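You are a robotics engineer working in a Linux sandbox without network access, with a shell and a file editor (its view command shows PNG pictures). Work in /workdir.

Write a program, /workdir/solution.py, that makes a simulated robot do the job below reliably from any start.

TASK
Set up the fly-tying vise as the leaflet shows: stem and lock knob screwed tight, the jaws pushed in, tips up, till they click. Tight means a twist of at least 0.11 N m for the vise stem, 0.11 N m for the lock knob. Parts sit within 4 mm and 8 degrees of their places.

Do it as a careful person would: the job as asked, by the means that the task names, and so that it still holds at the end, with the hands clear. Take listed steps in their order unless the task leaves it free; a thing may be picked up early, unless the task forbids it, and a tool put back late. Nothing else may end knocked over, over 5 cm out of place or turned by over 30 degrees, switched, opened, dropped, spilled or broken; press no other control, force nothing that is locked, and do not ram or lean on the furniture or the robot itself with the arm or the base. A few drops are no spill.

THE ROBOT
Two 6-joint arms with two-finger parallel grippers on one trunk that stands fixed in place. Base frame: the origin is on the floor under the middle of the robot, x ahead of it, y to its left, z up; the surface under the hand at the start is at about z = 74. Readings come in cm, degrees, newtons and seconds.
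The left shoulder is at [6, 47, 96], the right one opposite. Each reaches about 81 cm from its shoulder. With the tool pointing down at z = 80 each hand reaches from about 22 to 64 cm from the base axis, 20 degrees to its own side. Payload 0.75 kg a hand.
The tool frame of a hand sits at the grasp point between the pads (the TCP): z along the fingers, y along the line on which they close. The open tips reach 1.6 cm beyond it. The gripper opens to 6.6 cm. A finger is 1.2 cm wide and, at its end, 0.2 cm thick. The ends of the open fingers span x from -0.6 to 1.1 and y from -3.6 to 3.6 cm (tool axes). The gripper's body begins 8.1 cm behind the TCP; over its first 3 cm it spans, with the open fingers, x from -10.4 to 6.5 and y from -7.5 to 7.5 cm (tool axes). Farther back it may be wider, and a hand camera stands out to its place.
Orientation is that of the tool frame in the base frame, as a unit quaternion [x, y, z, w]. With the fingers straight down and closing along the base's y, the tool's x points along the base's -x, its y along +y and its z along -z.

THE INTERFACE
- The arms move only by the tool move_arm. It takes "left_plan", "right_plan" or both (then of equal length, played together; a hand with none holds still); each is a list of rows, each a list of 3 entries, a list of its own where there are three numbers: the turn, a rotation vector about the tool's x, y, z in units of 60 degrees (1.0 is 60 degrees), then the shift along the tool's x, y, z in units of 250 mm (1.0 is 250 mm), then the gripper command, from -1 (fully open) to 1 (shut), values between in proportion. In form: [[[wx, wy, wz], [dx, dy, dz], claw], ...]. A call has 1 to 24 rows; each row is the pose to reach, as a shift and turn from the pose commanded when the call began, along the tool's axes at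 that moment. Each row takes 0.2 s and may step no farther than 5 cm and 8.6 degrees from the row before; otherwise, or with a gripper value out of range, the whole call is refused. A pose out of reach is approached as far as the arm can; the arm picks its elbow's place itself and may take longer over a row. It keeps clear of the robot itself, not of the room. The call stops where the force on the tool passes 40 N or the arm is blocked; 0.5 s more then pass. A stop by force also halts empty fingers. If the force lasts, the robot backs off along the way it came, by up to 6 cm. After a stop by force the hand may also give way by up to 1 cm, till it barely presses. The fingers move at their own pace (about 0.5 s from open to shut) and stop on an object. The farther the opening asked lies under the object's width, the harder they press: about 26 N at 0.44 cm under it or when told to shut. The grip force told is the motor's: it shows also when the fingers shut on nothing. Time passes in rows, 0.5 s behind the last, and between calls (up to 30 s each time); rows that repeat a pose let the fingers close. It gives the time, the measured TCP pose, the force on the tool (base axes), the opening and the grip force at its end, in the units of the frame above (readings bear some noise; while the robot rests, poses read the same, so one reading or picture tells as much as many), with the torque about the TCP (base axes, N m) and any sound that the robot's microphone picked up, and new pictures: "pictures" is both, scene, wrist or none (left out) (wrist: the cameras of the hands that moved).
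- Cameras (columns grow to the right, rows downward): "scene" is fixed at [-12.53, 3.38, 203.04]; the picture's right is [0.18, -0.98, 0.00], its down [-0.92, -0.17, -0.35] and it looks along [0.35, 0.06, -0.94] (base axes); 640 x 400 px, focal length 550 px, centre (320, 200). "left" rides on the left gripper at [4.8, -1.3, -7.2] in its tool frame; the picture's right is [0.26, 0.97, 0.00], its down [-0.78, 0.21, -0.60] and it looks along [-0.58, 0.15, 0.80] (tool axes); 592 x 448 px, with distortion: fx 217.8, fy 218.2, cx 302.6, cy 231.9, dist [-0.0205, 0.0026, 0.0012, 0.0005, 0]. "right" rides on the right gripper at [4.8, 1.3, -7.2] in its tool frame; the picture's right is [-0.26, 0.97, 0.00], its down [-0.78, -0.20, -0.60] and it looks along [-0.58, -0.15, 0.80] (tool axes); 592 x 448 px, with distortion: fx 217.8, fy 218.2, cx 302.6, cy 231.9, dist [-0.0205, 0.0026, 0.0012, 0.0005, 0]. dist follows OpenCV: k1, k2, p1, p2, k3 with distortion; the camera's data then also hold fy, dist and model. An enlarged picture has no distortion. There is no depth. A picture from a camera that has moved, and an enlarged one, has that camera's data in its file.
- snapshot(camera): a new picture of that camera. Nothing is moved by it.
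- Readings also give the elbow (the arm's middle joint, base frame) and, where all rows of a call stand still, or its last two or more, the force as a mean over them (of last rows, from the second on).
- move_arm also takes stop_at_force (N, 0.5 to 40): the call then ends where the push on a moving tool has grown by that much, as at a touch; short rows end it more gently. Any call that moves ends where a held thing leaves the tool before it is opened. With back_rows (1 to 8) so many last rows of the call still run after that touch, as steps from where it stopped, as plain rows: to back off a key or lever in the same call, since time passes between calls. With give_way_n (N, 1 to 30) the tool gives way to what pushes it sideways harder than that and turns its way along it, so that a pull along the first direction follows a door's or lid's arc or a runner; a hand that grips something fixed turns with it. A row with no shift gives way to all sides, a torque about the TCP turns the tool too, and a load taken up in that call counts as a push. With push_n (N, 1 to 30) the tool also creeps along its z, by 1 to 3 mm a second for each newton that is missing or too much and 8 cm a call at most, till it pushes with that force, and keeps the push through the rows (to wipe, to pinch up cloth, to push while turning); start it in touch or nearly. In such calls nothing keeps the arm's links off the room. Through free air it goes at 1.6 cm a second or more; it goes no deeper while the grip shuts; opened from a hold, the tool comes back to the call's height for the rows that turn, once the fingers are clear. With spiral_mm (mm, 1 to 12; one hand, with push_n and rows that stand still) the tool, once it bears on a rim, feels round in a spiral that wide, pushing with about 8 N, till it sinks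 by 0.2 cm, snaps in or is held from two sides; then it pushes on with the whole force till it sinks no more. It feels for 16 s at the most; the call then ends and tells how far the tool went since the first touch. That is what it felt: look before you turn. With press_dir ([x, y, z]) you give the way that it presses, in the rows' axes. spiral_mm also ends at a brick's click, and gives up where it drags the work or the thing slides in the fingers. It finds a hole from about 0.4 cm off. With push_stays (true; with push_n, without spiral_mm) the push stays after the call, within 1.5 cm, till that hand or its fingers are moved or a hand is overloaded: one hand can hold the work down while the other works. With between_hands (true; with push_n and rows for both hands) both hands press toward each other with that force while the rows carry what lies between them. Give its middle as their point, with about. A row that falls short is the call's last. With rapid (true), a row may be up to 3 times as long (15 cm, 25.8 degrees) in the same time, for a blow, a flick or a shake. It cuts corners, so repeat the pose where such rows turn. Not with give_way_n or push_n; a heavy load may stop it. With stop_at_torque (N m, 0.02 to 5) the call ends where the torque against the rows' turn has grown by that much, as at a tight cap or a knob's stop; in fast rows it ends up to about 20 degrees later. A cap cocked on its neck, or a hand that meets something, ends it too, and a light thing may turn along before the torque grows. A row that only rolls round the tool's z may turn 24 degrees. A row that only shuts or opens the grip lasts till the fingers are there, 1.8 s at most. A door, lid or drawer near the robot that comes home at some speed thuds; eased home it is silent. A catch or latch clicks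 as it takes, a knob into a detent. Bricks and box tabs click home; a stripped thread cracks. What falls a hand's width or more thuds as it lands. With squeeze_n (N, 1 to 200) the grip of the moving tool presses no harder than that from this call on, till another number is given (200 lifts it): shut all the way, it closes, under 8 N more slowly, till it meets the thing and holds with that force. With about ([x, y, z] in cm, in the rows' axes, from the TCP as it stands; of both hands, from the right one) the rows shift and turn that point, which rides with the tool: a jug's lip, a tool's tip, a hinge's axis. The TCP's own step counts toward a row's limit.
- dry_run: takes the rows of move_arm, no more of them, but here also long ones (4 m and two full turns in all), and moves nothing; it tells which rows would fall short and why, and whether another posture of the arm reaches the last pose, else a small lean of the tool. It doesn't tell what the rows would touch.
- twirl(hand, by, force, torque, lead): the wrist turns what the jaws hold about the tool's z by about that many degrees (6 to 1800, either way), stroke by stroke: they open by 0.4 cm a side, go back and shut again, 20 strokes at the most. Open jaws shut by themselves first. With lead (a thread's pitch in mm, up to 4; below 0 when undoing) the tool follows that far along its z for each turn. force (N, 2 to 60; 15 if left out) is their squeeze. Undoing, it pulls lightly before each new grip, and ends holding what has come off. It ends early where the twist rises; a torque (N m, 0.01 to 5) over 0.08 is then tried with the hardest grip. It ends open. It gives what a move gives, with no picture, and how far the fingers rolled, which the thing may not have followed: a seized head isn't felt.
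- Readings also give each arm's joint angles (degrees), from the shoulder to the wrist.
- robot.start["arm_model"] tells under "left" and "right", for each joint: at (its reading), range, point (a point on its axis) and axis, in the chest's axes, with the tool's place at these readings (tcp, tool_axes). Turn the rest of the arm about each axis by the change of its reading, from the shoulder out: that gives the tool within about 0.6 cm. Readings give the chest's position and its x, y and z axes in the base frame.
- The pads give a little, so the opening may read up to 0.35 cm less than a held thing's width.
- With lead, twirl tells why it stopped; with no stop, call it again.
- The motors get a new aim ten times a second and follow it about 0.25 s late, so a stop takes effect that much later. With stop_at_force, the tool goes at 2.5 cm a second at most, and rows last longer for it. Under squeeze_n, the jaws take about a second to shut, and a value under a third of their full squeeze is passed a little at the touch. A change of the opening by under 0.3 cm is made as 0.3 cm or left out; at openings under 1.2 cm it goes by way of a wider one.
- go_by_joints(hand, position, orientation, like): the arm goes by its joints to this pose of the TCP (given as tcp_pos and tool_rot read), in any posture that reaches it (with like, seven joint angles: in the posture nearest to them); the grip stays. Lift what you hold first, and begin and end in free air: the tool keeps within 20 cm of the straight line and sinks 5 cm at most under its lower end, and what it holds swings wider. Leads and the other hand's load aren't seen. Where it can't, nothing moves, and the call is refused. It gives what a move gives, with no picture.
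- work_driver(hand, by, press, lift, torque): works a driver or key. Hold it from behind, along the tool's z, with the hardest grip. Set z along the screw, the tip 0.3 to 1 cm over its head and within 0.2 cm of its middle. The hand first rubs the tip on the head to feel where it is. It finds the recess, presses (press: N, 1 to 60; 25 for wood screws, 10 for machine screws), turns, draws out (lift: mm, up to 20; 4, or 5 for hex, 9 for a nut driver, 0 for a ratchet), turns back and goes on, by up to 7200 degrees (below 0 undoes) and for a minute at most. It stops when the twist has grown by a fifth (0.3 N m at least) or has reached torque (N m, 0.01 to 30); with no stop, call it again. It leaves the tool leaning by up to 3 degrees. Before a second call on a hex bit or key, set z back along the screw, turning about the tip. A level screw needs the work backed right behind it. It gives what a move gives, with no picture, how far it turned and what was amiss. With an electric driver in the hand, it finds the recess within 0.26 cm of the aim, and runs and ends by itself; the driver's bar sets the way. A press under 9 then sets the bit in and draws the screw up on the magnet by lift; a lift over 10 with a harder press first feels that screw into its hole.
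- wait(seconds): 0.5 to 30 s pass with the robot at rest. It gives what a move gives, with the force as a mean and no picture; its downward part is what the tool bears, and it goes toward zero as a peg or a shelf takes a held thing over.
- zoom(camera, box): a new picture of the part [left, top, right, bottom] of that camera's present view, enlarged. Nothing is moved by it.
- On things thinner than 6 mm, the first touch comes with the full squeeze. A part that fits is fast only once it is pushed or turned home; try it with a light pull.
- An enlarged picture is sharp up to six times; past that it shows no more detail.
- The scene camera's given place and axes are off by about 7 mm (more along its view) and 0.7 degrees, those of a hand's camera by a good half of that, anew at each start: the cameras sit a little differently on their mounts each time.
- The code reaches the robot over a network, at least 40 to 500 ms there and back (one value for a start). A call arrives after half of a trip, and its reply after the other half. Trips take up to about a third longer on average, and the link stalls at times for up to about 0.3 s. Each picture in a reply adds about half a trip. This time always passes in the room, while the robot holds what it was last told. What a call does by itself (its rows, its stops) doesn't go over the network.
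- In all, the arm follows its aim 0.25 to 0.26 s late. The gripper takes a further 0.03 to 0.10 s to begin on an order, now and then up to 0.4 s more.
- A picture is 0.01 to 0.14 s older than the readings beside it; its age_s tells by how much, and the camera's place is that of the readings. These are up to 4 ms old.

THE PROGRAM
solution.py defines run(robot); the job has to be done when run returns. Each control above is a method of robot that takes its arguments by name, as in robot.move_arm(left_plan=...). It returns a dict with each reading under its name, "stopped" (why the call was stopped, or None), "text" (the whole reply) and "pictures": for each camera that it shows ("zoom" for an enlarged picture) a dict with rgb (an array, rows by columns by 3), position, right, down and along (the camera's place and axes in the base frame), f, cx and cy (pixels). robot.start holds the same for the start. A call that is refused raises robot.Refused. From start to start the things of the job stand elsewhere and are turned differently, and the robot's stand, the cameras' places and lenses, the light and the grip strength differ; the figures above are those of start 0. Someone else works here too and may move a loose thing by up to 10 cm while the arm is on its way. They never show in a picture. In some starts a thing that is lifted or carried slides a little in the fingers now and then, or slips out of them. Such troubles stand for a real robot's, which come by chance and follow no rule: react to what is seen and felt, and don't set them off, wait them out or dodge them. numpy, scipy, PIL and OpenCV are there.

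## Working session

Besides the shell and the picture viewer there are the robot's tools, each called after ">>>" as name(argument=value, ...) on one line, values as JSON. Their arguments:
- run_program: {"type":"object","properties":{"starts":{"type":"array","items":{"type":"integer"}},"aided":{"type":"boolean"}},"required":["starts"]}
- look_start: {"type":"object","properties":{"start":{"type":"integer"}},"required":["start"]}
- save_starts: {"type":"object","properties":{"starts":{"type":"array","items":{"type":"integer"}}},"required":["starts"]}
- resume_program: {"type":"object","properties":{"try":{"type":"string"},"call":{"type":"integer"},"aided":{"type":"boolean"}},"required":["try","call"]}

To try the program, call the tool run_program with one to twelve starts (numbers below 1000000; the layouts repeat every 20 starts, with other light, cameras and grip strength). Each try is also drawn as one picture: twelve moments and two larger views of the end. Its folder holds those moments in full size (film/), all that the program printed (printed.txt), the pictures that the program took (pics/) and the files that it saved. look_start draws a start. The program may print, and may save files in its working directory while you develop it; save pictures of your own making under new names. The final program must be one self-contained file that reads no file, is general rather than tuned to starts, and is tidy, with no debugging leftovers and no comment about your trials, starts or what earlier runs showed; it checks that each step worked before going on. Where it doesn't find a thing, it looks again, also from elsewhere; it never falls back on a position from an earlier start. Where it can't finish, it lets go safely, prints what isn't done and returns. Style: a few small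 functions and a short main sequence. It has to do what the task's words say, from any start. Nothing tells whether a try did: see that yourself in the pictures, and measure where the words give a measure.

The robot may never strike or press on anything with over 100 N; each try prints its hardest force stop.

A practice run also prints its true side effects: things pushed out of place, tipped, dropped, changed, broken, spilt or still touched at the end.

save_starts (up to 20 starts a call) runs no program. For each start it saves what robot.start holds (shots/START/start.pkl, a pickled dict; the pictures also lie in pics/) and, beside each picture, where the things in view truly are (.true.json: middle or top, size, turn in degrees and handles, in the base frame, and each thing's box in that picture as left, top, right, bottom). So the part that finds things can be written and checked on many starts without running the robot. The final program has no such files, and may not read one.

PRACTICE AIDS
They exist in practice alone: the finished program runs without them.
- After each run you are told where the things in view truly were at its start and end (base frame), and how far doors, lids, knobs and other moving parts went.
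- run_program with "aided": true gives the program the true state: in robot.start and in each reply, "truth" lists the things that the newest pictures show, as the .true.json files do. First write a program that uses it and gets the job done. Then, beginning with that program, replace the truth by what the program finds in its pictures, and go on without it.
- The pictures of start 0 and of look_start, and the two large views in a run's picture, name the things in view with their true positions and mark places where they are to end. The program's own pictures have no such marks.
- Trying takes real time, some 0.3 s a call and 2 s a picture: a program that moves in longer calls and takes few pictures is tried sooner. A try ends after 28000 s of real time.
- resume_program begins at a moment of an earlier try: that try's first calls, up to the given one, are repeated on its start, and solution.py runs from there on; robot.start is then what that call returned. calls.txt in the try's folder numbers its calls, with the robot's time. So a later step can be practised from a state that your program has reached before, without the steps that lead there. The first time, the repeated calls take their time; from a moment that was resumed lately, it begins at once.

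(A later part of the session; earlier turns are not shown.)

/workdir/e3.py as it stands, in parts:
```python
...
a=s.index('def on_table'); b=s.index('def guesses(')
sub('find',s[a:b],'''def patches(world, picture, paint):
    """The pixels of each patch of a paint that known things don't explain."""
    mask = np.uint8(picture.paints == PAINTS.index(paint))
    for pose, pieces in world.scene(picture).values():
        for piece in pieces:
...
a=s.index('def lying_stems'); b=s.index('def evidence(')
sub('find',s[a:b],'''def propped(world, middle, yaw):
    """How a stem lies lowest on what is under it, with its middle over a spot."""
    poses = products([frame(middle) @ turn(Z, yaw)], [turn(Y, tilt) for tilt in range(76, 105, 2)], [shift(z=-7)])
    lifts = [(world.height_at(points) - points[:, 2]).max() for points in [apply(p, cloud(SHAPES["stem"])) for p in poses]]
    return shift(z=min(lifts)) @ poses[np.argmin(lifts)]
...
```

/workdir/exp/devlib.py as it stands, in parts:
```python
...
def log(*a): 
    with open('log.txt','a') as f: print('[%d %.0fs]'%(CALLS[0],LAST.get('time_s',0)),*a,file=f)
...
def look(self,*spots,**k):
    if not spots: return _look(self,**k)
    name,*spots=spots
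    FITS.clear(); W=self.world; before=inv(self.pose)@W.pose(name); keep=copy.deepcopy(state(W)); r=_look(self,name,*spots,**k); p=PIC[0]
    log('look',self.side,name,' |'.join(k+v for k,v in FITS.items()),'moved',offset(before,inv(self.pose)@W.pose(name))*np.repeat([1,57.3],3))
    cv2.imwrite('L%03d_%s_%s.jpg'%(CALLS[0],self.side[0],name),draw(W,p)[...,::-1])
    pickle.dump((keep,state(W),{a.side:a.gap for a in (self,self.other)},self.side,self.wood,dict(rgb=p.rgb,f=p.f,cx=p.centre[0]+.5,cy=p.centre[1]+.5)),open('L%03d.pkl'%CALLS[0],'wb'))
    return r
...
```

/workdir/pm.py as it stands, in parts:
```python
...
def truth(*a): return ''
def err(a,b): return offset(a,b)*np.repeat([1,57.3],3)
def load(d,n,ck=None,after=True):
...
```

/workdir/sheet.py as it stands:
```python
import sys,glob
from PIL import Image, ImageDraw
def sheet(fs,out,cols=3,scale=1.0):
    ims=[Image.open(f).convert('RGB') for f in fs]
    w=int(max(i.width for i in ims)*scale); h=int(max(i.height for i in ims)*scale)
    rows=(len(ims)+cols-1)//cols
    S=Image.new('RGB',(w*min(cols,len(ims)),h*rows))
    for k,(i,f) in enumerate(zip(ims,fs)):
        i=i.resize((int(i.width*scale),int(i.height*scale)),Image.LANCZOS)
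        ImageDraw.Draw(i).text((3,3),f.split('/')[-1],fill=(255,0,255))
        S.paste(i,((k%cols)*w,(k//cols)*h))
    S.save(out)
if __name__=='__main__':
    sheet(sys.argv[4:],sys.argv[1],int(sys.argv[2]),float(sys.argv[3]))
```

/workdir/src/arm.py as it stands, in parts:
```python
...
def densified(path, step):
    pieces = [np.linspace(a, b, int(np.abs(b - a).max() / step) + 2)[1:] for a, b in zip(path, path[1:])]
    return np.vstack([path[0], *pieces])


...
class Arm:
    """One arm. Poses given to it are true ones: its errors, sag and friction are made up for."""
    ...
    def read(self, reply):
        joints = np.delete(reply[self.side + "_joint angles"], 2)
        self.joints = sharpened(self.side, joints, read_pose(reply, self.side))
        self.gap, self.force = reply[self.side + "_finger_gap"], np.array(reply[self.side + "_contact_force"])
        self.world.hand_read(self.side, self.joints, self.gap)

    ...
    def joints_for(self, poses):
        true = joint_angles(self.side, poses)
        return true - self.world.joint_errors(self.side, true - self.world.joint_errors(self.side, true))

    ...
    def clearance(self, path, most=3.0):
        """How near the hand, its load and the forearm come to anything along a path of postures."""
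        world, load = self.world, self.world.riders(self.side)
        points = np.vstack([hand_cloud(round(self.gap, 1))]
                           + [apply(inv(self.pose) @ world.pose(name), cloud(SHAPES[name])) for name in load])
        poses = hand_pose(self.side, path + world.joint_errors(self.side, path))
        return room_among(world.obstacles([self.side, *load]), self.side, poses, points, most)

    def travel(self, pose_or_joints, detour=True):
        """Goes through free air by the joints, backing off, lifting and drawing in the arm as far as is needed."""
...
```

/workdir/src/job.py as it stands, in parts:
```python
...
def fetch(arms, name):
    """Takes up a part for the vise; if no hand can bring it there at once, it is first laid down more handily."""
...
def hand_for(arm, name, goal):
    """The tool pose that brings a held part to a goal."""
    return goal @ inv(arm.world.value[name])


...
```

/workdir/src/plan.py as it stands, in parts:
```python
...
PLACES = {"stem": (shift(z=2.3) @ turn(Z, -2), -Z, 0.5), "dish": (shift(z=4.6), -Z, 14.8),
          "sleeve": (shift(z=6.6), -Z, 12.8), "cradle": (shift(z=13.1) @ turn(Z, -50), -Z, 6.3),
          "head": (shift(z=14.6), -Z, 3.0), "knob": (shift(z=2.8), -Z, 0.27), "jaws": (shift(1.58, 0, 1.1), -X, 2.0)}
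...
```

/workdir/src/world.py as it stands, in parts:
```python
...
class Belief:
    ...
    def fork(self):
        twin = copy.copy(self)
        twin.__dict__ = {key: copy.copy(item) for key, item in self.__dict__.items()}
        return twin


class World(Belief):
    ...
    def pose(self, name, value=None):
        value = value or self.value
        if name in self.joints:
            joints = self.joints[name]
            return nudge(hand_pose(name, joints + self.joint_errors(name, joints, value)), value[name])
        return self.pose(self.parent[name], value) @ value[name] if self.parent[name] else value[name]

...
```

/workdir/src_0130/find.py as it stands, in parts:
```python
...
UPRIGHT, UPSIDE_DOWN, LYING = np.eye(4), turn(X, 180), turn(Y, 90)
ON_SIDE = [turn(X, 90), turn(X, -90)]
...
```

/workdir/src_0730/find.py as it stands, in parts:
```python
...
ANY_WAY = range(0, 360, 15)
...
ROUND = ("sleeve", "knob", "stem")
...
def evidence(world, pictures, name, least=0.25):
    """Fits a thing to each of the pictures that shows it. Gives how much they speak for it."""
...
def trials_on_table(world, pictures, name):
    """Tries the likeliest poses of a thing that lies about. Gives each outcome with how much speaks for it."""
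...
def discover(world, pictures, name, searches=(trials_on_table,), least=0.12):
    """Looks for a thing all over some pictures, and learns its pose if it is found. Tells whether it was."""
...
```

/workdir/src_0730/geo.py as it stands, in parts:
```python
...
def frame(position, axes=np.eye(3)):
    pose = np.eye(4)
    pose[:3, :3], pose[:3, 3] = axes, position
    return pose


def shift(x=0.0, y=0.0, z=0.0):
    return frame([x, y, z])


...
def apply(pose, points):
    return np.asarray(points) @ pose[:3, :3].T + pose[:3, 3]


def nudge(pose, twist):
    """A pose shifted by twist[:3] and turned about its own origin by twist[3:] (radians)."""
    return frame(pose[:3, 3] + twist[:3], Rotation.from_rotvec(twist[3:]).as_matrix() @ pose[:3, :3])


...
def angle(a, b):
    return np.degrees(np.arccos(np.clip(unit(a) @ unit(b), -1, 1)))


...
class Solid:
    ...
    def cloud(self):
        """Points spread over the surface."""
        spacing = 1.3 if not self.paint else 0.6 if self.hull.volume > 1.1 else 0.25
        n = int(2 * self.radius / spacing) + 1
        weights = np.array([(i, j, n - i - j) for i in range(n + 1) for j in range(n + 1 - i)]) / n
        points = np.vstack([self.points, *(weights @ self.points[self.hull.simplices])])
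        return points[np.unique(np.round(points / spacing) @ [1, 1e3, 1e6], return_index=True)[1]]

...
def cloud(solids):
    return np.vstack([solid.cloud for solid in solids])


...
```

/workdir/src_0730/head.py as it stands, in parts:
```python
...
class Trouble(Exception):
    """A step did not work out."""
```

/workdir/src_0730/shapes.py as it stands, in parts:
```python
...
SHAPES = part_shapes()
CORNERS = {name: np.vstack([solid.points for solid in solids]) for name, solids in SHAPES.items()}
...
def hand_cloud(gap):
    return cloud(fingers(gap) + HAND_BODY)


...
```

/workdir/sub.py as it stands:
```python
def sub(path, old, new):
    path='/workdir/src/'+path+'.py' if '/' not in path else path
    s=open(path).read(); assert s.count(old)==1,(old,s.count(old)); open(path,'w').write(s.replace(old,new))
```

```bash
cd /workdir; F='look \|CHECKPOINT\| turn \|backed\|guide\| lay '; echo == 126; grep -v "$F\|discover jaws" runs/046_start126/log.txt | sed -n '/DROP stem/,$p' | grep -v "peck [^k]" | cut -c1-190 | head -90
```

```text
== 126
[70 140s] DROP stem [ 45.6  -16.62  82.39]
[73 144s] TROUBLE dropped
[80 152s] discover stem [-0.34, -0.25, -0.36, -0.22, -0.28] ('right', array([ 44.78, -12.76,  83.59,  34.56,   3.81,   1.52])) {'stem': ([45.1, -17.3, 85.9], -77.0, 4)}
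[86 166s] discover stem [-0.37, -0.27, -0.2, -0.28, -0.21] ('right', array([ 41.96,  15.12,  82.57,  49.54,   6.47, -14.23])) {'stem': ([41.4, 6.7, 82.0], -93.0, 32)}
[88 171s] square [(0.45, -15), (0.81, 30), (0.84, 45), (0.82, -30), (0.81, -15), (0.79, 0), (0.77, 15)] {'stem': ([41.4, 6.7, 81.9], -93.0, 32)}
[91 175s] TROUBLE the stem and the pedestal are not both seen
[98 184s] discover stem [-0.37, -0.27, -0.15, -0.24, -0.16] ('right', array([ 41.92,  15.52,  85.01,  54.24,   7.36, -14.02])) {'stem': ([41.4, 6.8, 83.9], -92.0, 32)}
[98 184s] aside stem [30.    0.98 74.38  0.    0.    0.  ]
[105 216s] TROUBLE the stem has rolled away
[115 236s] discover stem board [0.54, 0.39, -0.02, -0.1, -0.1, -0.07] ('table', array([ 40.64, -18.68,  74.39,  -0.  ,  -0.  , -74.42])) {'stem board': ([39.9, -18.9, 75.0], -75.0, 0)}
[115 236s] discover head [0.37, -0.09, -0.11, -0.01, -0.01, -0.25] ('table', array([ 35.39, -16.29,  75.09,  -0.84,   0.95, 104.75])) {'head': ([36.0, -16.5, 75.9], 100.0, 90)}
[115 236s] discover sleeve [0.52, 0.54, 0.91, -0.57, -0.23, -0.57] ('table', array([ 41.75, -10.65,  74.51,   2.42,   1.24,  24.66])) {'sleeve': ([41.2, -11.1, 78.0], 76.0, 0)}
[115 236s] discover knob [-0.13, -0.17, -0.15, 0.11, -0.2, -0.05] ('table', array([ 39.91, -26.26,  75.78, -44.18,  64.66,  84.62])) {'knob': ([39.2, -25.8, 75.5], 22.0, 0)}
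[115 236s] discover stem [0.32, 0.21, 0.17, -0.17, -0.15, 0.0, -0.66] ('table', array([ 32.98, -11.05,  75.36, -81.52,  63.02,  78.86])) {'stem': ([30.1, -2.6, 74.8], 25.0, 92)}
[118 252s] square [(0.45, 22), (0.39, 12), (0.31, 9), (0.27, -1), (0.25, -18), (0.3, 32), (0.34, 20)] {'stem': ([30.1, -2.6, 74.8], 25.0, 92)}
[118 252s] TROUBLE there is no way to take the stem
[126 278s] discover knob [0.35, -0.2, -0.05, -0.16, -0.06, -0.25] ('table', array([ 39.98, -25.52,  75.18,  -3.16, -10.36,   1.27])) {'knob': ([39.2, -25.8, 75.5], 22.0, 0)}
[126 278s] discover stem [0.24, 0.05, -0.17, 0.08, -0.06, -0.01, -0.73] ('table', array([ 32.77, -10.73,  75.5 , -81.83,  63.43,  79.02])) {'stem': ([30.1, -2.6, 74.8], 25.0, 92)}
[128 285s] square [(0.45, -8), (0.43, 11), (0.46, 8), (0.4, -21), (0.35, 33), (0.32, 30), (0.37, 25)] {'stem': ([30.1, -2.6, 74.8], 25.0, 92)}
[128 285s] plan stem left 2.22 [-0.94  0.25  5.15] tilt 66
[136 303s] grip stem 1.13 [ 4.11 -0.01  2.93]
[144 320s] discover stem [0.2, 0.18, 0.17, 0.15, 0.15] ('left', array([  42.63,    9.96,   79.53,    0.25,    0.62, -105.32])) {'stem': ([41.9, 9.7, 87.9], 75.0, 1)}
[146 326s] square [(0.45, -16), (0.46, 29), (0.5, 44), (0.24, -17), (0.21, -15), (0.23, -14), (0.53, 14)] {'stem': ([41.9, 9.7, 87.9], 75.0, 1)}
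[169 366s] straddle [ 0.06 -0.2   0.03 -0.08 -0.22 -0.21] [-0.01  0.02 -0.05  0.4   0.15 -0.31]  TRUE ped (37.7 10.6 75.4; -13.0) stem [-0.  -0.  11.1] yaw -93 tilt 0
[174 371s] idle 0.04
[226 454s] hand yaw 4.4
[232 464s] tight stem False {'stem'} [-0.01 -0.01  1.79 -0.01  0.08  4.9 ]  TRUE ped (37.9 10.9 75.4; -11.0) stem [-0.08  0.02 10.6 ] yaw -86 tilt 0 jaws [  2.42 -23.84   3.2 ] yaw -102 tilt
[232 464s] plan dish left 12.67 [-0.47 -0.13 -0.06] tilt 165
[240 508s] grip dish 2.05 [0.52 0.12 0.11]
[242 509s] aside dish [  32.98    2.01   76.95  127.29 -127.29   -0.  ]
[249 525s] TROUBLE there is no way to take the dish
[260 566s] discover dish [0.53, 0.77, 0.35, 0.26, 0.22, 0.38, -0.06, -0.2, -0.33, -0.32] ('table', array([ 33.2 ,   2.64,  74.33,   0.13,  -0.42, -90.64])) {'dish': ([32.6, -1.3, 75.0], 89.0
[260 566s] plan dish left 2.95 [-0.19  0.05  2.15] tilt 0
[270 597s] grip dish 2.05 [0.01 0.11 2.32]
[292 636s] TROUBLE the dish has not stayed where it was laid
[301 654s] discover dish [0.48, 0.49, 0.47, 0.46] ('pedestal', array([ 42.29,  10.6 ,  78.76,  -2.72,  -0.5 , 173.47])) {'dish': ([38.2, 10.6, 79.5], -7.0, 2)}
[301 654s] plan sleeve right 0.71 [0.04 0.14 5.63] tilt 42
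[309 674s] grip sleeve 1.71 [3.89 0.1  4.17]
[333 720s] wiggle sleeve [ 0.56 -0.46  1.   -0.7   0.6   0.2 ] [ 1.7 -0.3 -0.8]  TRUE ped (38.0 10.6 75.4; -13.0) sleeve [-0. -0. 11.] yaw -106 tilt 0
[342 731s] laid sleeve [-0.03  0.01 -0.03  0.12 -0.51 -0.  ]  TRUE ped (38.0 10.6 75.4; -13.0) sleeve [ 0.02 -0.1   9.9 ] yaw -105 tilt 0
[342 731s] plan cradle left 1.20 [ 0.38 -0.22  2.08] tilt -12
[350 750s] grip cradle 2.11 [ 0.02 -0.07  2.02]
[380 799s] laid cradle [ 0.1   0.07 -0.53  2.8   1.83 -4.45]  TRUE ped (38.0 10.6 75.4; -13.0) cradle [ 3.77 -4.77 15.3 ] yaw 129 tilt 2
[380 799s] plan cradle left 0.28 [-0.2   0.    1.04] tilt 12
[389 820s] grip cradle 2.08 [0.34 0.01 0.76]
[397 832s] laid cradle [ 0.01  0.04 -0.02 -0.36  2.32 -0.44]  TRUE ped (38.0 10.6 75.4; -13.0) cradle [ 4.11 -4.49 15.3 ] yaw 133 tilt 2
[397 832s] plan head left 2.91 [ 0.78 -0.    2.17] tilt 34
[405 849s] grip head 2.36 [0.76 0.09 2.22]
[429 887s] laid head [ 0.06  0.02  0.02  0.71 -0.05 -0.69]  TRUE ped (38.0 10.6 75.4; -13.0) head [-0.17 -1.48 17.4 ] yaw -7 tilt 90
[429 887s] plan knob right 1.67 [-0.54  0.31  1.99] tilt 42
[438 910s] grip knob 2.28 [ 0.77 -0.2   1.83]
[441 914s] DROP knob [ 42.16 -14.42  84.86]
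[442 916s]    ! move_arm None ['heard: thud']
[444 918s] TROUBLE dropped
[452 928s] discover knob [0.56, 0.31, 0.27, -0.03, -0.13, 0.24, -0.15] ('table', array([ 39.47, -12.61,  74.84,   0.31, -10.61,   4.88])) {'knob': ([38.4, -13.1, 75.5], 87.0, 180)}
[452 928s] plan knob right 6.22 [0.81 0.   1.84] tilt -34
[455 938s] TROUBLE the knob is not where it was
[463 949s] discover knob [0.75, 0.42, 0.32, 0.43, 0.29, 0.33, -0.5] ('table', array([ 38.98, -12.75,  75.24,  -0.88,  -0.05,  -8.84])) {'knob': ([38.4, -13.1, 75.5], 87.0, 180)}
[463 949s] plan knob right 1.53 [ 0.31 -0.54  1.99] tilt 42
[470 963s] grip knob 2.28 [1.07 0.26 2.03]
[477 973s] discover knob [-0.23, -0.27, -0.22, -0.12, -0.36] ('right', array([ 41.95,   9.14,  97.23, -25.97,  -3.05, -51.45])) {'knob': ([41.9, 10.0, 97.4], 42.0, 179)}
[483 982s] TROUBLE the knob is not seen in the hand
[490 990s] discover knob [-0.08, -0.15, -0.13, -0.29, -0.1] ('right', array([ 42.34,   9.82,  96.25,  -0.75,  -0.59, -51.72])) {'knob': ([41.8, 9.7, 97.1], 43.0, 178)}
[495 1000s] discover knob [-0.21, -0.14, -0.12, -0.15, -0.33] ('right', array([ 42.27,   9.47,  97.1 , -17.12,  -0.52, -51.1 ])) {'knob': ([41.9, 9.7, 97.5], 43.0, 178)}
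[498 1005s] TROUBLE the knob and the head are not both seen
[505 1013s] discover knob [-0.14, -0.12, -0.12, -0.24, -0.15] ('right', array([ 42.22,   9.33,  98.69, -17.25,  -0.44, -51.24])) {'knob': ([41.9, 9.6, 99.1], 43.0, 178)}
[505 1013s] aside knob [36.   -2.   74.52  0.    0.    0.  ]
[518 1064s] discover knob [0.66, 0.15, 0.22, 0.43, 0.19, -0.12, -0.75] ('table', array([ 35.86,  -2.52,  74.92, -16.81,   1.31,   5.33])) {'knob': ([35.4, -2.0, 74.7], 94.0, 180)}
[518 1064s] plan knob left 1.10 [-0.  -0.2  1.9] tilt 0
[522 1078s] TROUBLE the knob is not where it was
[533 1096s] discover knob [0.62, 0.35, 0.58, 0.52, 0.62, 0.32, -0.75] ('table', array([ 35.78,  -1.15,  75.1 ,  45.23,  42.83, -71.3 ])) {'knob': ([35.4, -2.0, 74.7], 94.0, 180)}
[533 1096s] plan knob left 1.47 [-0.97  0.    1.65] tilt 66
[537 1111s] TROUBLE the knob is not where it was
[546 1127s] discover knob [0.78, 0.46, 0.38, 0.6, 0.3, 0.35, -0.75] ('table', array([ 35.81,  -2.17,  74.64, -15.09,   4.59,   3.76])) {'knob': ([35.4, -2.0, 74.7], 94.0, 180)}
[546 1127s] plan knob left 1.49 [-0.05 -0.19  2.15] tilt 0
[554 1148s] grip knob 2.25 [ 0.28 -0.36  2.07]
[561 1158s] discover knob [-0.06, -0.15, -0.11, -0.16, -0.15] ('left', array([42.55, 10.9 , 96.43,  0.52, -1.55, 53.75])) {'knob': ([42.0, 10.6, 97.2], 142.0, 179)}
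[567 1167s] TROUBLE the knob is not seen in the hand
[574 1175s] discover knob [-0.01, -0.07, -0.06, -0.06, -0.07] ('left', array([42.49,  9.82, 96.42, -1.49,  1.08, 56.11])) {'knob': ([42.2, 9.6, 96.9], 142.0, 174)}
[580 1188s] discover knob [-0.09, -0.17, -0.13, -0.15, -0.15] ('left', array([42.43, 10.16, 96.53, -0.91, -0.73, 83.08])) {'knob': ([42.0, 9.9, 97.1], 169.0, 175)}
[586 1196s] TROUBLE the knob is not seen in the hand
[593 1204s] discover knob [-0.03, -0.07, -0.12, -0.06, -0.06] ('left', array([42.31,  9.95, 96.84, -1.04, -1.07, 82.95])) {'knob': ([41.8, 9.7, 97.6], 169.0, 167)}
[593 1204s] aside knob [ 30.     1.    74.53   0.     0.   135.01]
[607 1261s] discover knob [0.47, 0.55, 0.3, 0.01, 0.14, 0.28, -0.23] ('table', array([29.24,  1.07, 74.64, -0.32, 21.04, -0.58])) {}
[607 1261s] plan knob left 0.99 [-0.18  0.    1.9 ] tilt 24
[620 1286s] grip knob 2.27 [0.59 0.09 2.46]
[627 1297s] discover knob [-0.27, -0.3, -0.38, -0.27, -0.33] ('left', array([ 42.33,  10.83,  96.88,  11.12,  12.01, -81.57])) {'knob': ([41.8, 10.6, 97.5], 138.0, 162)}
[636 1312s] peck knob [-0.   -0.02 -0.87 -1.59  2.08  0.05] sunk 1.14 trim [0. 0. 0.] [0.1, -0.3, 0.6]  TRUE ped (38.0 10.6 75.4; -13.0) knob [-0.1  -0.02 19.5 ] yaw -30 tilt 178
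[653 1344s] straddle [-0.06  0.05 -0.07  0.08  0.09 -0.12] [-0.04 -0.05 -1.22 -6.75 -0.62  0.06]  TRUE ped (38.0 10.6 75.4; -13.0) knob [-0.08 -0.12 19.3 ] yaw -31 tilt 180
[658 1349s] idle 0.02
```

```bash
cd /workdir; sed -n '/\[364 814s\] plan head/,/\[384/p' runs/046_start138/log.txt | cut -c1-220; sed -n '373,378p' runs/046_start138/calls.txt | cut -c1-200; for s in 122 123 128 132; do grep -A6 "DROP [a-z]" runs/046_start$s/log.txt | grep "DROP\|discover" | grep -v "discover jaws \[-" | cut -c1-30,60-220; done; grep "discover dish" runs/046_start126/log.txt | cut -c1-220; cd runs/046_start138; python3 ../../sheet.py ../../s1.jpg 3 0.6 $(ls L36[5-9]*.jpg L37*.jpg L38*.jpg | head -6)
```

```text
[364 814s] plan head right 11.37 [-0.45  0.    0.2 ] tilt 150
[368 843s] look right head head 0.14 0.14 |pedestal 0.44 |stem board 0.15 moved [ 0.41 -0.09 -0.12  1.35 -0.01  0.5 ]
[370 846s] look right head head 0.10 |pedestal 0.55 |stem board 0.28 moved [ 0.08 -0.1   0.08  0.47 -0.07 -0.02]
[372 849s] grip head 2.35 [ 0.35 -0.12  0.07]
[374 850s] look right head head 0.09 |pedestal 0.27 |stem board 0.80 moved [0.1  0.01 0.08 2.73 1.15 1.33]
[374 850s] aside head [ 33.11  -9.54  76.23  68.89 166.31   0.  ]
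[375 854s] TROUBLE the right arm has run into something
[384 862s] look right head head 0.11 |pedestal 0.26 |stem board 0.83 moved [-0.01  0.   -0.    0.04  0.06 -0.02]
373 850.4 s move_arm
374 850.7 s zoom
375 853.9 s move_arm
376 854.9 s move_arm
377 855.8 s move_arm
378 856.8 s move_arm
[264 500s] DROP head [34.07 -7
[275 512s] discover head [0.683, -0.23, -0.2, -0.24, -0.16] ('table', array([ 33.87,  -7.6 ,  74.16,  -0.91,  -2.05, 101.92])) {'head': ([35.4, -7.8, 75.9], 95.0, 90)}
[458 840s] DROP jaws [46.55 23
[197 370s] DROP cradle [41.39 
[211 389s] discover cradle [0., -0.19, -0.17, -0.1, -0.34, -0.32] ('table', array([41.07, 24.19, 75.23, 91.14,  5.27,  6.29])) {'cradle': ([46.7, 23.3, 75.1], -172.0, 90)}
[151 238s] DROP dish [40.59 23
[163 254s] discover dish [0.8,, -0.24, -0.25, -0.24] ('table', array([  41.2 ,   17.17,   74.01,   -5.28,    9.86, -177.44])) {'dish': ([37.5, 16.8, 75.3], 2.0, 8)}
[449 732s] DROP jaws [45.62 25
[461 745s] discover jaws [0.69.14, -0.18, -0.21, -0.29] ('table', array([46.96, 25.46, 74.96, -1.66,  2.34,  8.95])) {'jaws': ([51.3, 26.2, 75.5], 9.0, 95)}
[134 215s] DROP dish [35.67 39
[146 230s] discover dish [0.278, -0.25, -0.01, -0.12, -0.22] ('table', array([35.63, 39.5 , 74.62,  1.21, -2.16, 89.19])) {'dish': ([35.8, 43.4, 75.8], -90.0, 0)}
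[291 482s] DROP knob [ 38.81 -
[302 496s] discover knob [0.340.25, -0.25] ('table', array([ 38.92, -11.86,  75.88,  42.2 ,  87.15, -62.  ])) {'knob': ([39.6, -12.4, 76.0], 23.0, 90)}
[425 686s] DROP jaws [46.79 23
[437 700s] discover jaws [0.5916, -0.21, -0.24, -0.26] ('table', array([45.53, 23.25, 75.03, -0.1 , -0.57, 12.08])) {'jaws': ([50.0, 24.8, 75.4], 47.0, 90)}
[18 20s] discover dish [0.26, 0.28, 0.37, 0.28, 0.32, 0.88] ('table', array([  38.06,   34.58,   76.37, -141.3 , -111.04,   -0.81])) {'dish': ([38.5, 37.8, 75.8], -104.0, 0)}
[260 566s] discover dish [0.53, 0.77, 0.35, 0.26, 0.22, 0.38, -0.06, -0.2, -0.33, -0.32] ('table', array([ 33.2 ,   2.64,  74.33,   0.13,  -0.42, -90.64])) {'dish': ([32.6, -1.3, 75.0], 89.0, 0)}
[301 654s] discover dish [0.48, 0.49, 0.47, 0.46] ('pedestal', array([ 42.29,  10.6 ,  78.76,  -2.72,  -0.5 , 173.47])) {'dish': ([38.2, 10.6, 79.5], -7.0, 2)}
```

View /workdir/s1.jpg

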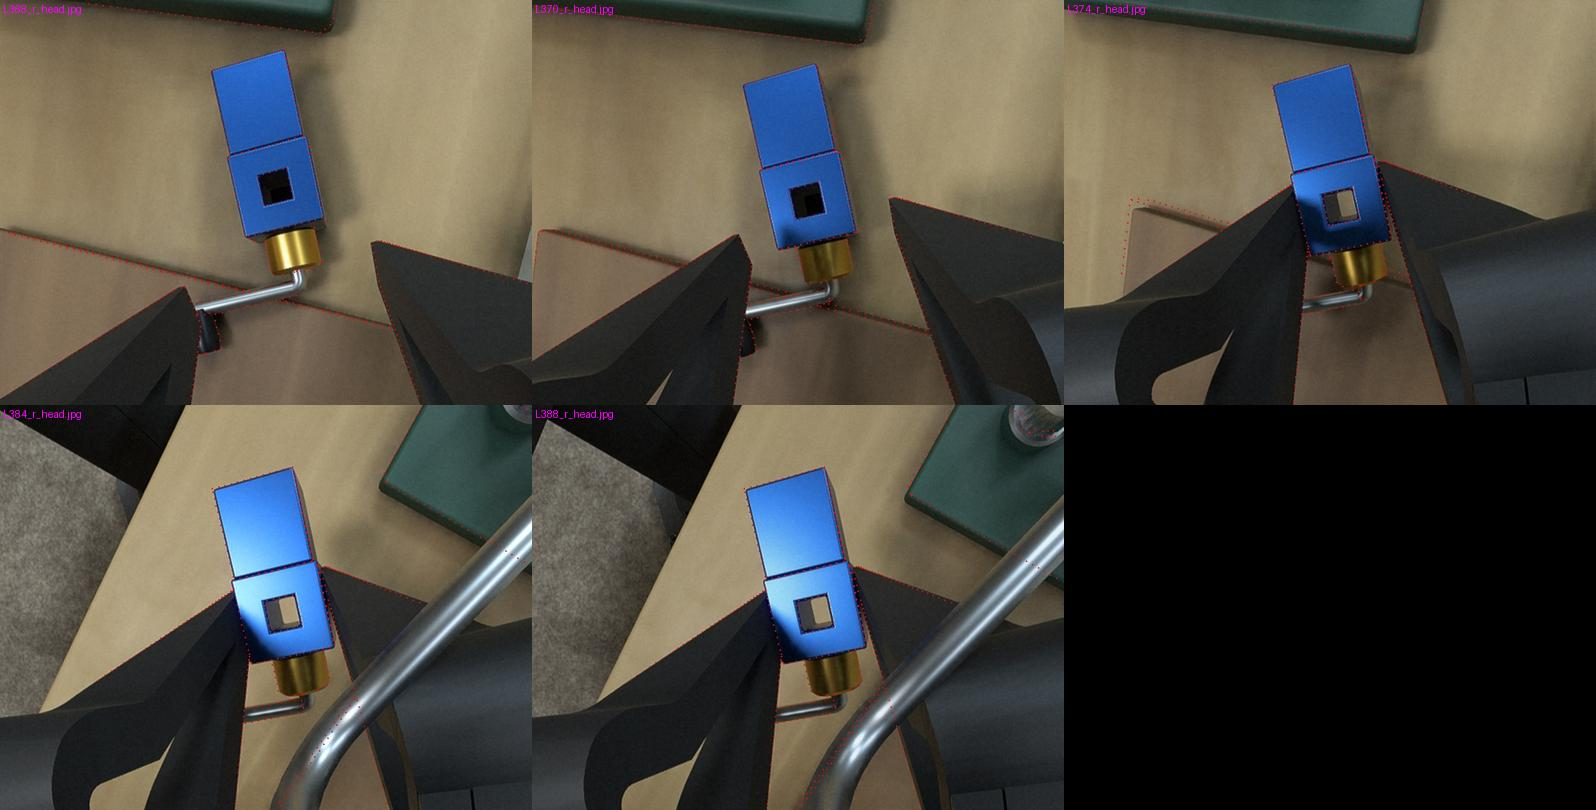

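```bash
cd /workdir; export OMP_NUM_THREADS=1 OPENBLAS_NUM_THREADS=1; sed -n 95,147p src/geo.py; cat > t_k.py <<'E'
exec(open('/workdir/pm.py').read())
def show(W,pics,name):
    blank=W.fork(); blank.parent.pop(name,None); t=time.time()
    tr=trials_on_table(blank,pics,name)
    print('   ',' '.join('%.2f@%d'%(s,angle(w.pose(name)[:3,2],Z)) for s,w in tr),'%.1fs'%(time.time()-t))
for d,calls in ('runs/046_start120',(316,318,346,357,359,373,384,396,407,419)),('runs/046_start126',[int(f[-14:-11]) for f in sorted(glob.glob('runs/046_start126/L[45]*knob.jpg'))][:8]):
    for c in calls:
        W,arms,p=load(d,c,after=False)
        if W.parent['knob']=='table': print(d,c,end=''); show(W,[p],'knob')
E
timeout 300 python3 t_k.py
```

```text
class Solid:
    """A convex piece. It hides things and blocks the hand; if it has a paint, its edges are sought in pictures."""

    def __init__(self, points, paint=None, creases=True):
        self.points, self.paint, self.hull = np.asarray(points, float), paint, ConvexHull(points)
        self.planes = np.unique(self.hull.equations.round(4), axis=0)
        self.centre = (self.points.min(0) + self.points.max(0)) / 2
        self.radius = norm(self.points - self.centre, axis=1).max()
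        face, corner = np.divmod(np.arange(self.hull.neighbors.size), 3)
        other = self.hull.neighbors.ravel()
        normals = self.hull.equations[face, :3], self.hull.equations[other, :3]
        ends = [self.points[self.hull.simplices[face, (corner + k) % 3]] for k in (1, 2)]
        bend = (normals[0] * normals[1]).sum(1)
        real = (face < other) & (bend < 0.9999)
        self.edges = np.stack([*ends, *normals], axis=1)[real]
        self.sharp = (bend[real] < 0.85) & creases

    def mark(self, line, normal):
        """Adds a closed line drawn on one face, such as the rim of a hole."""
        normals = np.tile(normal, (len(line), 1))
        self.edges = np.concatenate([self.edges, np.stack([line, np.roll(line, 1, 0), normals, normals], axis=1)])
        self.sharp = np.r_[self.sharp, np.ones(len(line), bool)]
        return self

    def cloud(self):
        """Points spread over the surface."""
        spacing = 1.3 if not self.paint else 0.6 if self.hull.volume > 1.1 else 0.25
        n = int(2 * self.radius / spacing) + 1
        weights = np.array([(i, j, n - i - j) for i in range(n + 1) for j in range(n + 1 - i)]) / n
        points = np.vstack([self.points, *(weights @ self.points[self.hull.simplices])])
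        return points[np.unique(np.round(points / spacing) @ [1, 1e3, 1e6], return_index=True)[1]]

    def gap(self, points):
        return (points @ self.planes[:, :3].T + self.planes[:, 3]).max(-1)

    def hides(self, eye, points):
        """Which of the points lie behind this solid as seen from the eye."""
        rays, middle = points - eye, self.centre - eye
        along = np.clip(rays @ middle / (rays * rays).sum(1), 0, 1)
        near = norm(rays * along[:, None] - middle, axis=1) < self.radius
        slope = rays[near] @ self.planes[:, :3].T + 1e-12
        meet = -(self.planes[:, :3] @ eye + self.planes[:, 3] + 0.015) / slope
        near[near] = np.where(slope < 0, meet, 0).max(1, initial=0) < np.where(slope > 0, meet, 1).min(1, initial=1)
        return near


def cloud(solids):
    return np.vstack([solid.cloud for solid in solids])


runs/046_start120 316    0.26@0 -0.14@89 -0.25@89 -0.17@89 -0.25@89 -0.25@89 0.8s
runs/046_start120 318    0.24@1 -0.17@89 -0.17@89 -0.23@89 -0.16@89 -0.22@89 0.8s
runs/046_start120 346    0.18@178 0.11@0 -0.16@89 -0.25@89 -0.15@89 -0.21@89 0.7s
runs/046_start120 357    0.20@178 0.07@1 -0.10@89 -0.18@89 -0.15@89 -0.20@89 0.7s
runs/046_start120 359    0.13@177 -0.06@0 -0.25@89 -0.25@89 -0.25@89 -0.25@89 0.7s
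runs/046_start120 373    0.14@177 -0.01@0 -0.23@89 -0.21@89 -0.24@89 -0.19@89 0.7s
runs/046_start120 384    0.12@179 -0.24@89 -0.25@89 -0.25@89 -0.22@89 -0.25@0 0.7s
runs/046_start120 396    0.16@178 0.01@0 -0.18@89 -0.22@89 -0.17@89 -0.19@89 0.7s
runs/046_start120 407    0.32@179 -0.16@89 -0.17@89 0.17@1 -0.10@89 -0.14@89 0.7s
runs/046_start120 419    0.28@179 0.16@0 -0.15@89 -0.18@89 -0.08@89 -0.04@89 0.7s
runs/046_start126 434    0.44@0 -0.11@89 -0.07@89 -0.12@89 -0.11@180 -0.14@89 0.7s
runs/046_start126 436    0.43@0 -0.16@89 -0.09@89 -0.14@89 -0.09@89 -0.20@180 0.7s
runs/046_start126 455    0.06@177 -0.01@0 0.01@3 -0.09@180 -0.25@89 -0.25@89 0.8s
runs/046_start126 466    0.27@179 -0.20@89 -0.03@0 -0.17@89 -0.18@89 -0.04@89 0.8s
runs/046_start126 468    0.22@179 -0.09@89 -0.15@0 -0.25@89 -0.19@89 -0.09@89 0.8s
```

```bash
cd /workdir; export OMP_NUM_THREADS=1 OPENBLAS_NUM_THREADS=1; cat > t_x3.py <<'E'
exec(open('/workdir/pm.py').read())
d='runs/046_start138'
W,arms,p=load(d,374); a=arms[1]
goal=nudge(np.eye(4),np.array([33.11,-9.54,76.23,0,0,0]))@frame(np.zeros(3),Rotation.from_rotvec([68.89,166.31,0],degrees=True).as_matrix())
g=a.joints_for(hand_for(a,'head',shift(z=3)@goal))
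print(a.joints,g,a.clearance(a.joints[None]),a.clearance(g[None]))
def follow(self,path,*k):
    print(path); P=densified(path,2.5); print(np.array([a.clearance(j[None]) for j in P])); self.joints=path[-1]
Arm.follow=follow
a.travel(g)
print(len(hand_cloud(2.4)),len(cloud(SHAPES['cradle'])))
E
timeout 100 python3 t_x3.py
```

```text
[30.88 59.06 51.35 33.77 73.88 89.68] [39.54 35.83 96.16 39.6  55.7  63.73] -0.2712650814349399 3.0
[[30.88 59.06 51.35 33.77 73.88 89.68]
 [30.88 59.06 51.35 33.77 73.88 89.68]
 [30.88 53.06 51.35 33.77 73.88 89.68]
 [39.54 29.83 96.16 39.6  55.7  63.73]
 [39.54 35.83 96.16 39.6  55.7  63.73]]
[-0.27 -0.27 -0.39 -0.13  1.18  1.11  0.94  0.97  0.82  0.08 -0.06 -0.03  0.02  0.26  0.25  0.43  0.26  0.09 -0.07  0.1   0.93  1.66  2.33  3.    3.    3.  ]
1059 514
```

```bash
cd /workdir; for f in t_p.py t_h.py; do echo "# $f"; cat $f | cut -c1-220; done; nproc; free -g | head -2
```

```text
# t_p.py
exec(open('/workdir/pm.py').read())
def log(*a): pass
name=sys.argv[1]
for f in sys.argv[2:]:
    W,P,on,T=stock(f); t=time.time()
    if not discover(W,P,name,[trials_on_table]): print(f,'not found'); continue
    arms=arms_for(W,os.path.dirname(f)); p=W.pose(name)
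    def show(r): return 'none' if r[1] is None else '%.2f at %s tilt %.0f'%(r[0],r[1][:3,3],angle(-r[1][:3,2],Z)*np.sign(-r[1][2,0]))
    r=[choose(a,name,p,*goals_for(W,name)) for a in arms]
    print(f[5:],p[:3,3],round(heading(p[:3,2])),round(angle(p[:3,2],Z)),[show(x) for x in r],'%.0fs'%(time.time()-t),flush=True)
    if all(x[1] is None for x in r):
        pl=spare_places(arms,name); print('   spare',len(pl[0]),np.sort(pl[2])[:6],[show(choose(a,name,p,*pl)) for a in arms],'%.0fs'%(time.time()-t),flush=True)
# t_h.py
exec(open('/workdir/pm.py').read())
out=[]
def log(*a): out.append('%s %s'%(a[1],max(a[2],default=None)))
for f in sys.argv[1:]:
    W,P,on,T=stock(f); t=time.time(); out.clear()
    take_stock(W,P,on); off=apply(W.pose('pedestal'),[4,0,1.4])-T['pedestal'][0]
    bad=[n for n in RESTS if not W.knows(n) or n in T and norm(apply(W.pose(n),(CORNERS[n].max(0)+CORNERS[n].min(0))/2)-off-T[n][0])>1.5+2*(n=='leaflet')]
    print(f[5:],', '.join(out),'BAD',bad,'%.1fs'%(time.time()-t),flush=True)
2
               total        used        free      shared  buff/cache   available
Mem:               3           0           3           0           0           3
```

```bash
cd /workdir; cp -r src src_0820; export OMP_NUM_THREADS=1 OPENBLAS_NUM_THREADS=1; grep -n "class Trouble" -B2 -A4 src/*.py; grep -n "^def distance" -A6 src/geo.py; cat > /tmp/e.py <<'E'
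from sub import sub
sub('arm','''    def travel(self, pose_or_joints, detour=True):
        """Goes through free air by the joints, backing off, lifting and drawing in the arm as far as is needed."""
        goal = pose_or_joints if pose_or_joints.ndim == 1 else self.joints_for(pose_or_joints)
        if np.abs(self.joints - goal).max() < 1.5:
            return
        wanted, routes = min(2.5, self.clearance(np.array([self.joints, goal])) - 0.3), []
        retreats''','''    def route(self, goal):
        """A way to a posture that backs off, lifts and draws in the arm as far as is needed, and the room it has.

        Only close to its ends may it be as tight as they are."""
        tightest, routes = min(2.5, self.clearance(np.array([self.joints, goal])) - 0.3), []
        wanted = max(tightest, 1.2)
        retreats''')
sub('arm','''            routes.append((self.clearance(densified(path, 2.5)), path))
            if routes[-1][0] >= wanted:
                break
        room, path = max(routes, key=lambda route: route[0])
        if room < min(wanted, 0):
            if not''','''            steps = densified(path, 2.5)
            midway = np.abs(steps[:, None] - [self.joints, goal]).max(2).min(1) > 8
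            room = self.clearance(steps[~midway]) + wanted - tightest
            routes.append((self.clearance(steps[midway], room) if midway.any() else room, path))
            if routes[-1][0] >= wanted:
                break
        return max(routes, key=lambda route: route[0])

    def travel(self, pose_or_joints, detour=True):
        """Goes through free air by the joints."""
        goal = pose_or_joints if pose_or_joints.ndim == 1 else self.joints_for(pose_or_joints)
        if np.abs(self.joints - goal).max() < 1.5:
            return
        room, path = self.route(goal)
        log('route', self.side, '%.2f' % room, path[2] - path[1], path[1] - path[0]) if room < 1.2 else 0  #dev
        if room < 0:
            if not''')
E
PYTHONPATH=/workdir python3 /tmp/e.py; timeout 100 python3 t_x3.py
```

```text
src/head.py-15-
src/head.py-16-
src/head.py:17:class Trouble(Exception):
src/head.py-18-    """A step did not work out."""
src/head.py-19-
src/head.py-20-
43:def distance(a, b):
44-    """How far apart two poses are, with ten degrees counted as a centimetre."""
45-    return norm(offset(a, b) * np.repeat([1, 5.7], 3))
46-
47-
48-def products(*choices):
49-    """All products of one pose from each list."""
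[30.88 59.06 51.35 33.77 73.88 89.68] [39.54 35.83 96.16 39.6  55.7  63.73] -0.2712650814349399 3.0
[[ 30.88  59.06  51.35  33.77  73.88  89.68]
 [ 26.58  52.62  50.39  32.18  82.31  90.  ]
 [ 26.58  30.62  55.39  32.18  82.31  90.  ]
 [ 39.54  13.83 101.16  39.6   55.7   63.73]
 [ 39.54  35.83  96.16  39.6   55.7   63.73]]
[-0.27  0.37  1.59  3.    2.71  2.45  2.32  2.23  2.26  2.93  3.    3.    3.    3.    3.    3.    3.    3.    3.    3.    3.    3.    3.    3.    3.    3.    3.    3.    3.    3.    3.
  3.    3.    3.    3.    3.    3.    3.    3.    3.    3.    3.  ]
1059 514
```

```bash
cd /workdir; export OMP_NUM_THREADS=1 OPENBLAS_NUM_THREADS=1; cat > /tmp/e.py <<'E'
from sub import sub
sub('head','''    """A step did not work out."""
''','''    """A step did not work out."""


class Surprise(Exception):
    """A part has turned out to lie otherwise than was planned for."""
''')
sub('find','''"head": ([UPRIGHT, UPSIDE_DOWN, ON_SIDE[1]], 2, ANY_WAY), "jaws"''','''"head": ([UPRIGHT, UPSIDE_DOWN, ON_SIDE[1], LYING], 2, ANY_WAY),
         "jaws"''')
sub('find','''def take_stock(''','''def turned_over(world, picture, name):
    """Tells whether a close picture shows a part on the table to lie another way up than thought, and learns that."""
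    trial, support = world.fork(), evidence(world.fork(), [picture], name)
    if support < 0.25 and discover(trial, [picture], name, least=max(support + 0.04, 0.05)):
        if max(angle(*[w.pose(name)[:3, axis] for w in (world, trial)]) for axis in ([2] if name in ROUND else [0, 2])) > 30:
            world.__dict__ = trial.__dict__
            return True
    return False


def take_stock(''')
sub('job','''def approach(arm, name, grasp):''','''def unbury(world, name):
    """Raises a part that is thought to reach into the table."""
    depth = world.pose("table")[2, 3] - apply(world.pose(name), CORNERS[name])[:, 2].min()
    world.value[name] = shift(z=max(depth - 0.05, 0)) @ world.value[name]


def approach(arm, name, grasp):''')
sub('job','''        if not arm.look(name) and not (world.parent[name] == "pedestal" and arm.look("pedestal")):
            raise Trouble("the " + name + " is not where it was")
        buried = world.pose("table")[2, 3] - apply(world.pose(name), CORNERS[name])[:, 2].min()
        world.value[name] = shift(z=max(buried - 0.1, 0)) @ world.value[name]
''','''        seen, loose = arm.look(name), world.parent[name] == "table"
        if back and loose and name in PLACES and turned_over(world, arm.latest, name):
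            log('SURPRISE', name, err(np.eye(4), world.pose(name)), truth(name))  #dev
            raise Surprise
        if not seen and (loose or not arm.look("pedestal")):
            raise Trouble("the " + name + " is not where it was")
        unbury(world, name)
''')
sub('job','''    world = arms[0].world
    ends = [''','''    world = arms[0].world
    unbury(world, name)
    ends = [''')
sub('job','''        fetch(arms, name)
''','''        with contextlib.suppress(Surprise):
            fetch(arms, name)
''')
E
PYTHONPATH=/workdir python3 /tmp/e.py; sed -n 1,14p src/find.py
cat > t_t.py <<'E'
# turned_over on first approach looks
exec(open('/workdir/pm.py').read())
import re
out=[]
def log(*a): out.append(a)
for d in sys.argv[1:]:
    prev=''
    for l in open(d+'/log.txt'):
        if '] plan ' in l: prev=l.split()[3]
        m=re.match(r'\[(\d+) .*look \w+ (\w+) ',l)
        if m and m.group(2)==prev:
            W,arms,p=load(d,int(m.group(1))); name=prev; prev=''
            if W.parent[name]!='table': continue
            t=time.time(); out.clear(); s=evidence(W.fork(),[p],name); was=W.pose(name); r=turned_over(W,p,name)
            if out or r: print(d[5:],m.group(1),name,'%.2f'%s,r,out[0][2],'%.0f->%.0f'%(angle(was[:3,2],Z),angle(W.pose(name)[:3,2],Z)),'%.1fs'%(time.time()-t),flush=True)
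E
(timeout 550 python3 t_t.py runs/046_start12* > /tmp/a.txt 2>&1 &  timeout 550 python3 t_t.py runs/046_start13* runs/044_start10* > /tmp/b.txt 2>&1; wait); grep -c False /tmp/a.txt /tmp/b.txt; cat /tmp/a.txt /tmp/b.txt | grep -v False; cat /tmp/a.txt /tmp/b.txt | grep False | awk '{print $3}' | sort | uniq -c;  cat /tmp/a.txt /tmp/b.txt | grep False | sort -k4 -n | head -12
```

```text
# ---------------------------------------------------------------- finding things

ANY_WAY = range(0, 360, 15)
# For each thing: the ways it may rest, how far it may lean there, and which ways it may point.
RESTS = {"pedestal": ([UPRIGHT], 0, ANY_WAY), "stem board": ([UPRIGHT], 0, ANY_WAY),
         "jaws board": ([UPRIGHT], 0, range(0, 180, 15)), "leaflet": ([UPRIGHT], 0, range(-48, 49, 8)),
         "head": ([UPRIGHT, UPSIDE_DOWN, ON_SIDE[1], LYING], 2, ANY_WAY),
         "jaws": ([shift(z=1), UPRIGHT, *ON_SIDE], 2, ANY_WAY),
         "dish": ([UPRIGHT, UPSIDE_DOWN], 3, ANY_WAY), "cradle": ([turn(Y, 3), *ON_SIDE], 4, ANY_WAY),
         "sleeve": ([UPRIGHT, LYING], 6, ANY_WAY), "knob": ([UPRIGHT, UPSIDE_DOWN, LYING], 14, ANY_WAY),
         "stem": ([shift(z=0.2), turn(Y, 92)], 2, ANY_WAY)}
ROUND = ("sleeve", "knob", "stem")


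/tmp/a.txt:27
/tmp/b.txt:21
046_start120 346 knob -0.25 True [0.21, -0.01, -0.18, -0.18, -0.14, -0.17] 59->179 1.0s
046_start120 357 knob -0.01 True [0.22, 0.07, -0.21, -0.22, -0.23, -0.22] 10->178 1.0s
046_start120 373 knob -0.08 True [0.13, -0.01, -0.24, -0.25, -0.16, -0.21] 15->178 1.0s
046_start120 384 knob -0.25 True [0.1, -0.24, -0.24, -0.2, -0.25, -0.25] 7->179 1.0s
046_start120 396 knob -0.25 True [0.15, -0.1, -0.17, -0.21, -0.23, -0.16] 59->179 1.0s
046_start120 407 knob -0.25 True [0.31, -0.09, -0.13, -0.12, -0.22, -0.1] 13->179 1.1s
046_start120 419 knob 0.20 True [0.24, 0.15, -0.17, -0.21, -0.1, -0.04] 2->179 1.0s
046_start124 244 cradle 0.09 True [0.1, 0.13, 0.16, 0.16, 0.17, 0.12] 0->2 0.9s
046_start126 466 knob 0.15 True [0.27, -0.02, -0.1, -0.11, -0.06, -0.13] 0->180 1.0s
046_start126 522 knob -0.07 True [0.22, 0.1, -0.18, -0.17, -0.11, -0.07] 17->180 0.8s
046_start126 537 knob -0.25 True [0.16, 0.05, -0.23, -0.2, -0.21, -0.24] 58->179 1.0s
046_start126 550 knob 0.05 True [0.23, 0.15, -0.13, -0.14, -0.13, -0.06] 15->179 0.9s
046_start126 611 knob 0.05 True [0.24, 0.16, -0.11, -0.14, -0.16, -0.2] 20->179 0.9s
046_start128 233 cradle 0.07 True [0.05, 0.11, 0.14, 0.12, 0.13, 0.07] 1->3 1.0s
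046_start130 222 cradle 0.01 True [0.01, 0.11, 0.15, 0.12, 0.15, 0.15] 4->3 1.3s
044_start104 217 cradle 0.08 True [0.08, -0.02, 0.13, 0.11, 0.14, 0.12] 1->2 0.9s
044_start108 194 cradle 0.08 True [0.07, 0.14, 0.12, 0.1, 0.14, 0.0] 0->1 0.8s
     12 cradle
      6 head
      1 jaws
      5 knob
      2 sleeve
     22 stem
046_start137 148 stem -0.17 False [-0.04, -0.03, -0.09, -0.38, -0.38] 84->84 0.9s
046_start137 197 stem -0.17 False [-0.02, -0.04, 0.01, -0.13, -0.04, -0.37] 87->87 0.9s
046_start137 163 stem -0.16 False [-0.08, -0.03, 0.0, -0.12, -0.33, -0.36] 87->87 0.8s
046_start137 181 stem -0.16 False [-0.07, 0.0, -0.1, -0.11, -0.36, -0.35] 87->87 0.9s
046_start137 212 stem -0.16 False [-0.07, -0.02, -0.13, -0.12, -0.33, -0.35] 86->86 0.8s
046_start128 313 knob -0.10 False [0.36, -0.16, -0.18, -0.16, -0.16, -0.21] 19->19 1.0s
044_start104 297 knob -0.08 False [0.03, -0.1, -0.05, -0.06, -0.05, -0.25] 13->13 0.9s
046_start126 455 knob -0.04 False [0.05, -0.05, -0.06, -0.25, -0.06, -0.22] 11->11 1.0s
044_start105 237 cradle 0.03 False [0.02, 0.06, 0.07, 0.03, -0.0, 0.06] 4->4 1.1s
046_start128 199 sleeve 0.08 False [0.46, -0.25, -0.25, -0.23, -0.25, -0.25] 6->6 1.0s
046_start122 223 cradle 0.12 False [0.15, 0.12, 0.13, 0.12, 0.09, 0.11] 0->0 1.1s
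046_start121 222 cradle 0.13 False [0.06, 0.03, 0.14, 0.0, -0.02, -0.16] 4->4 1.1s
```

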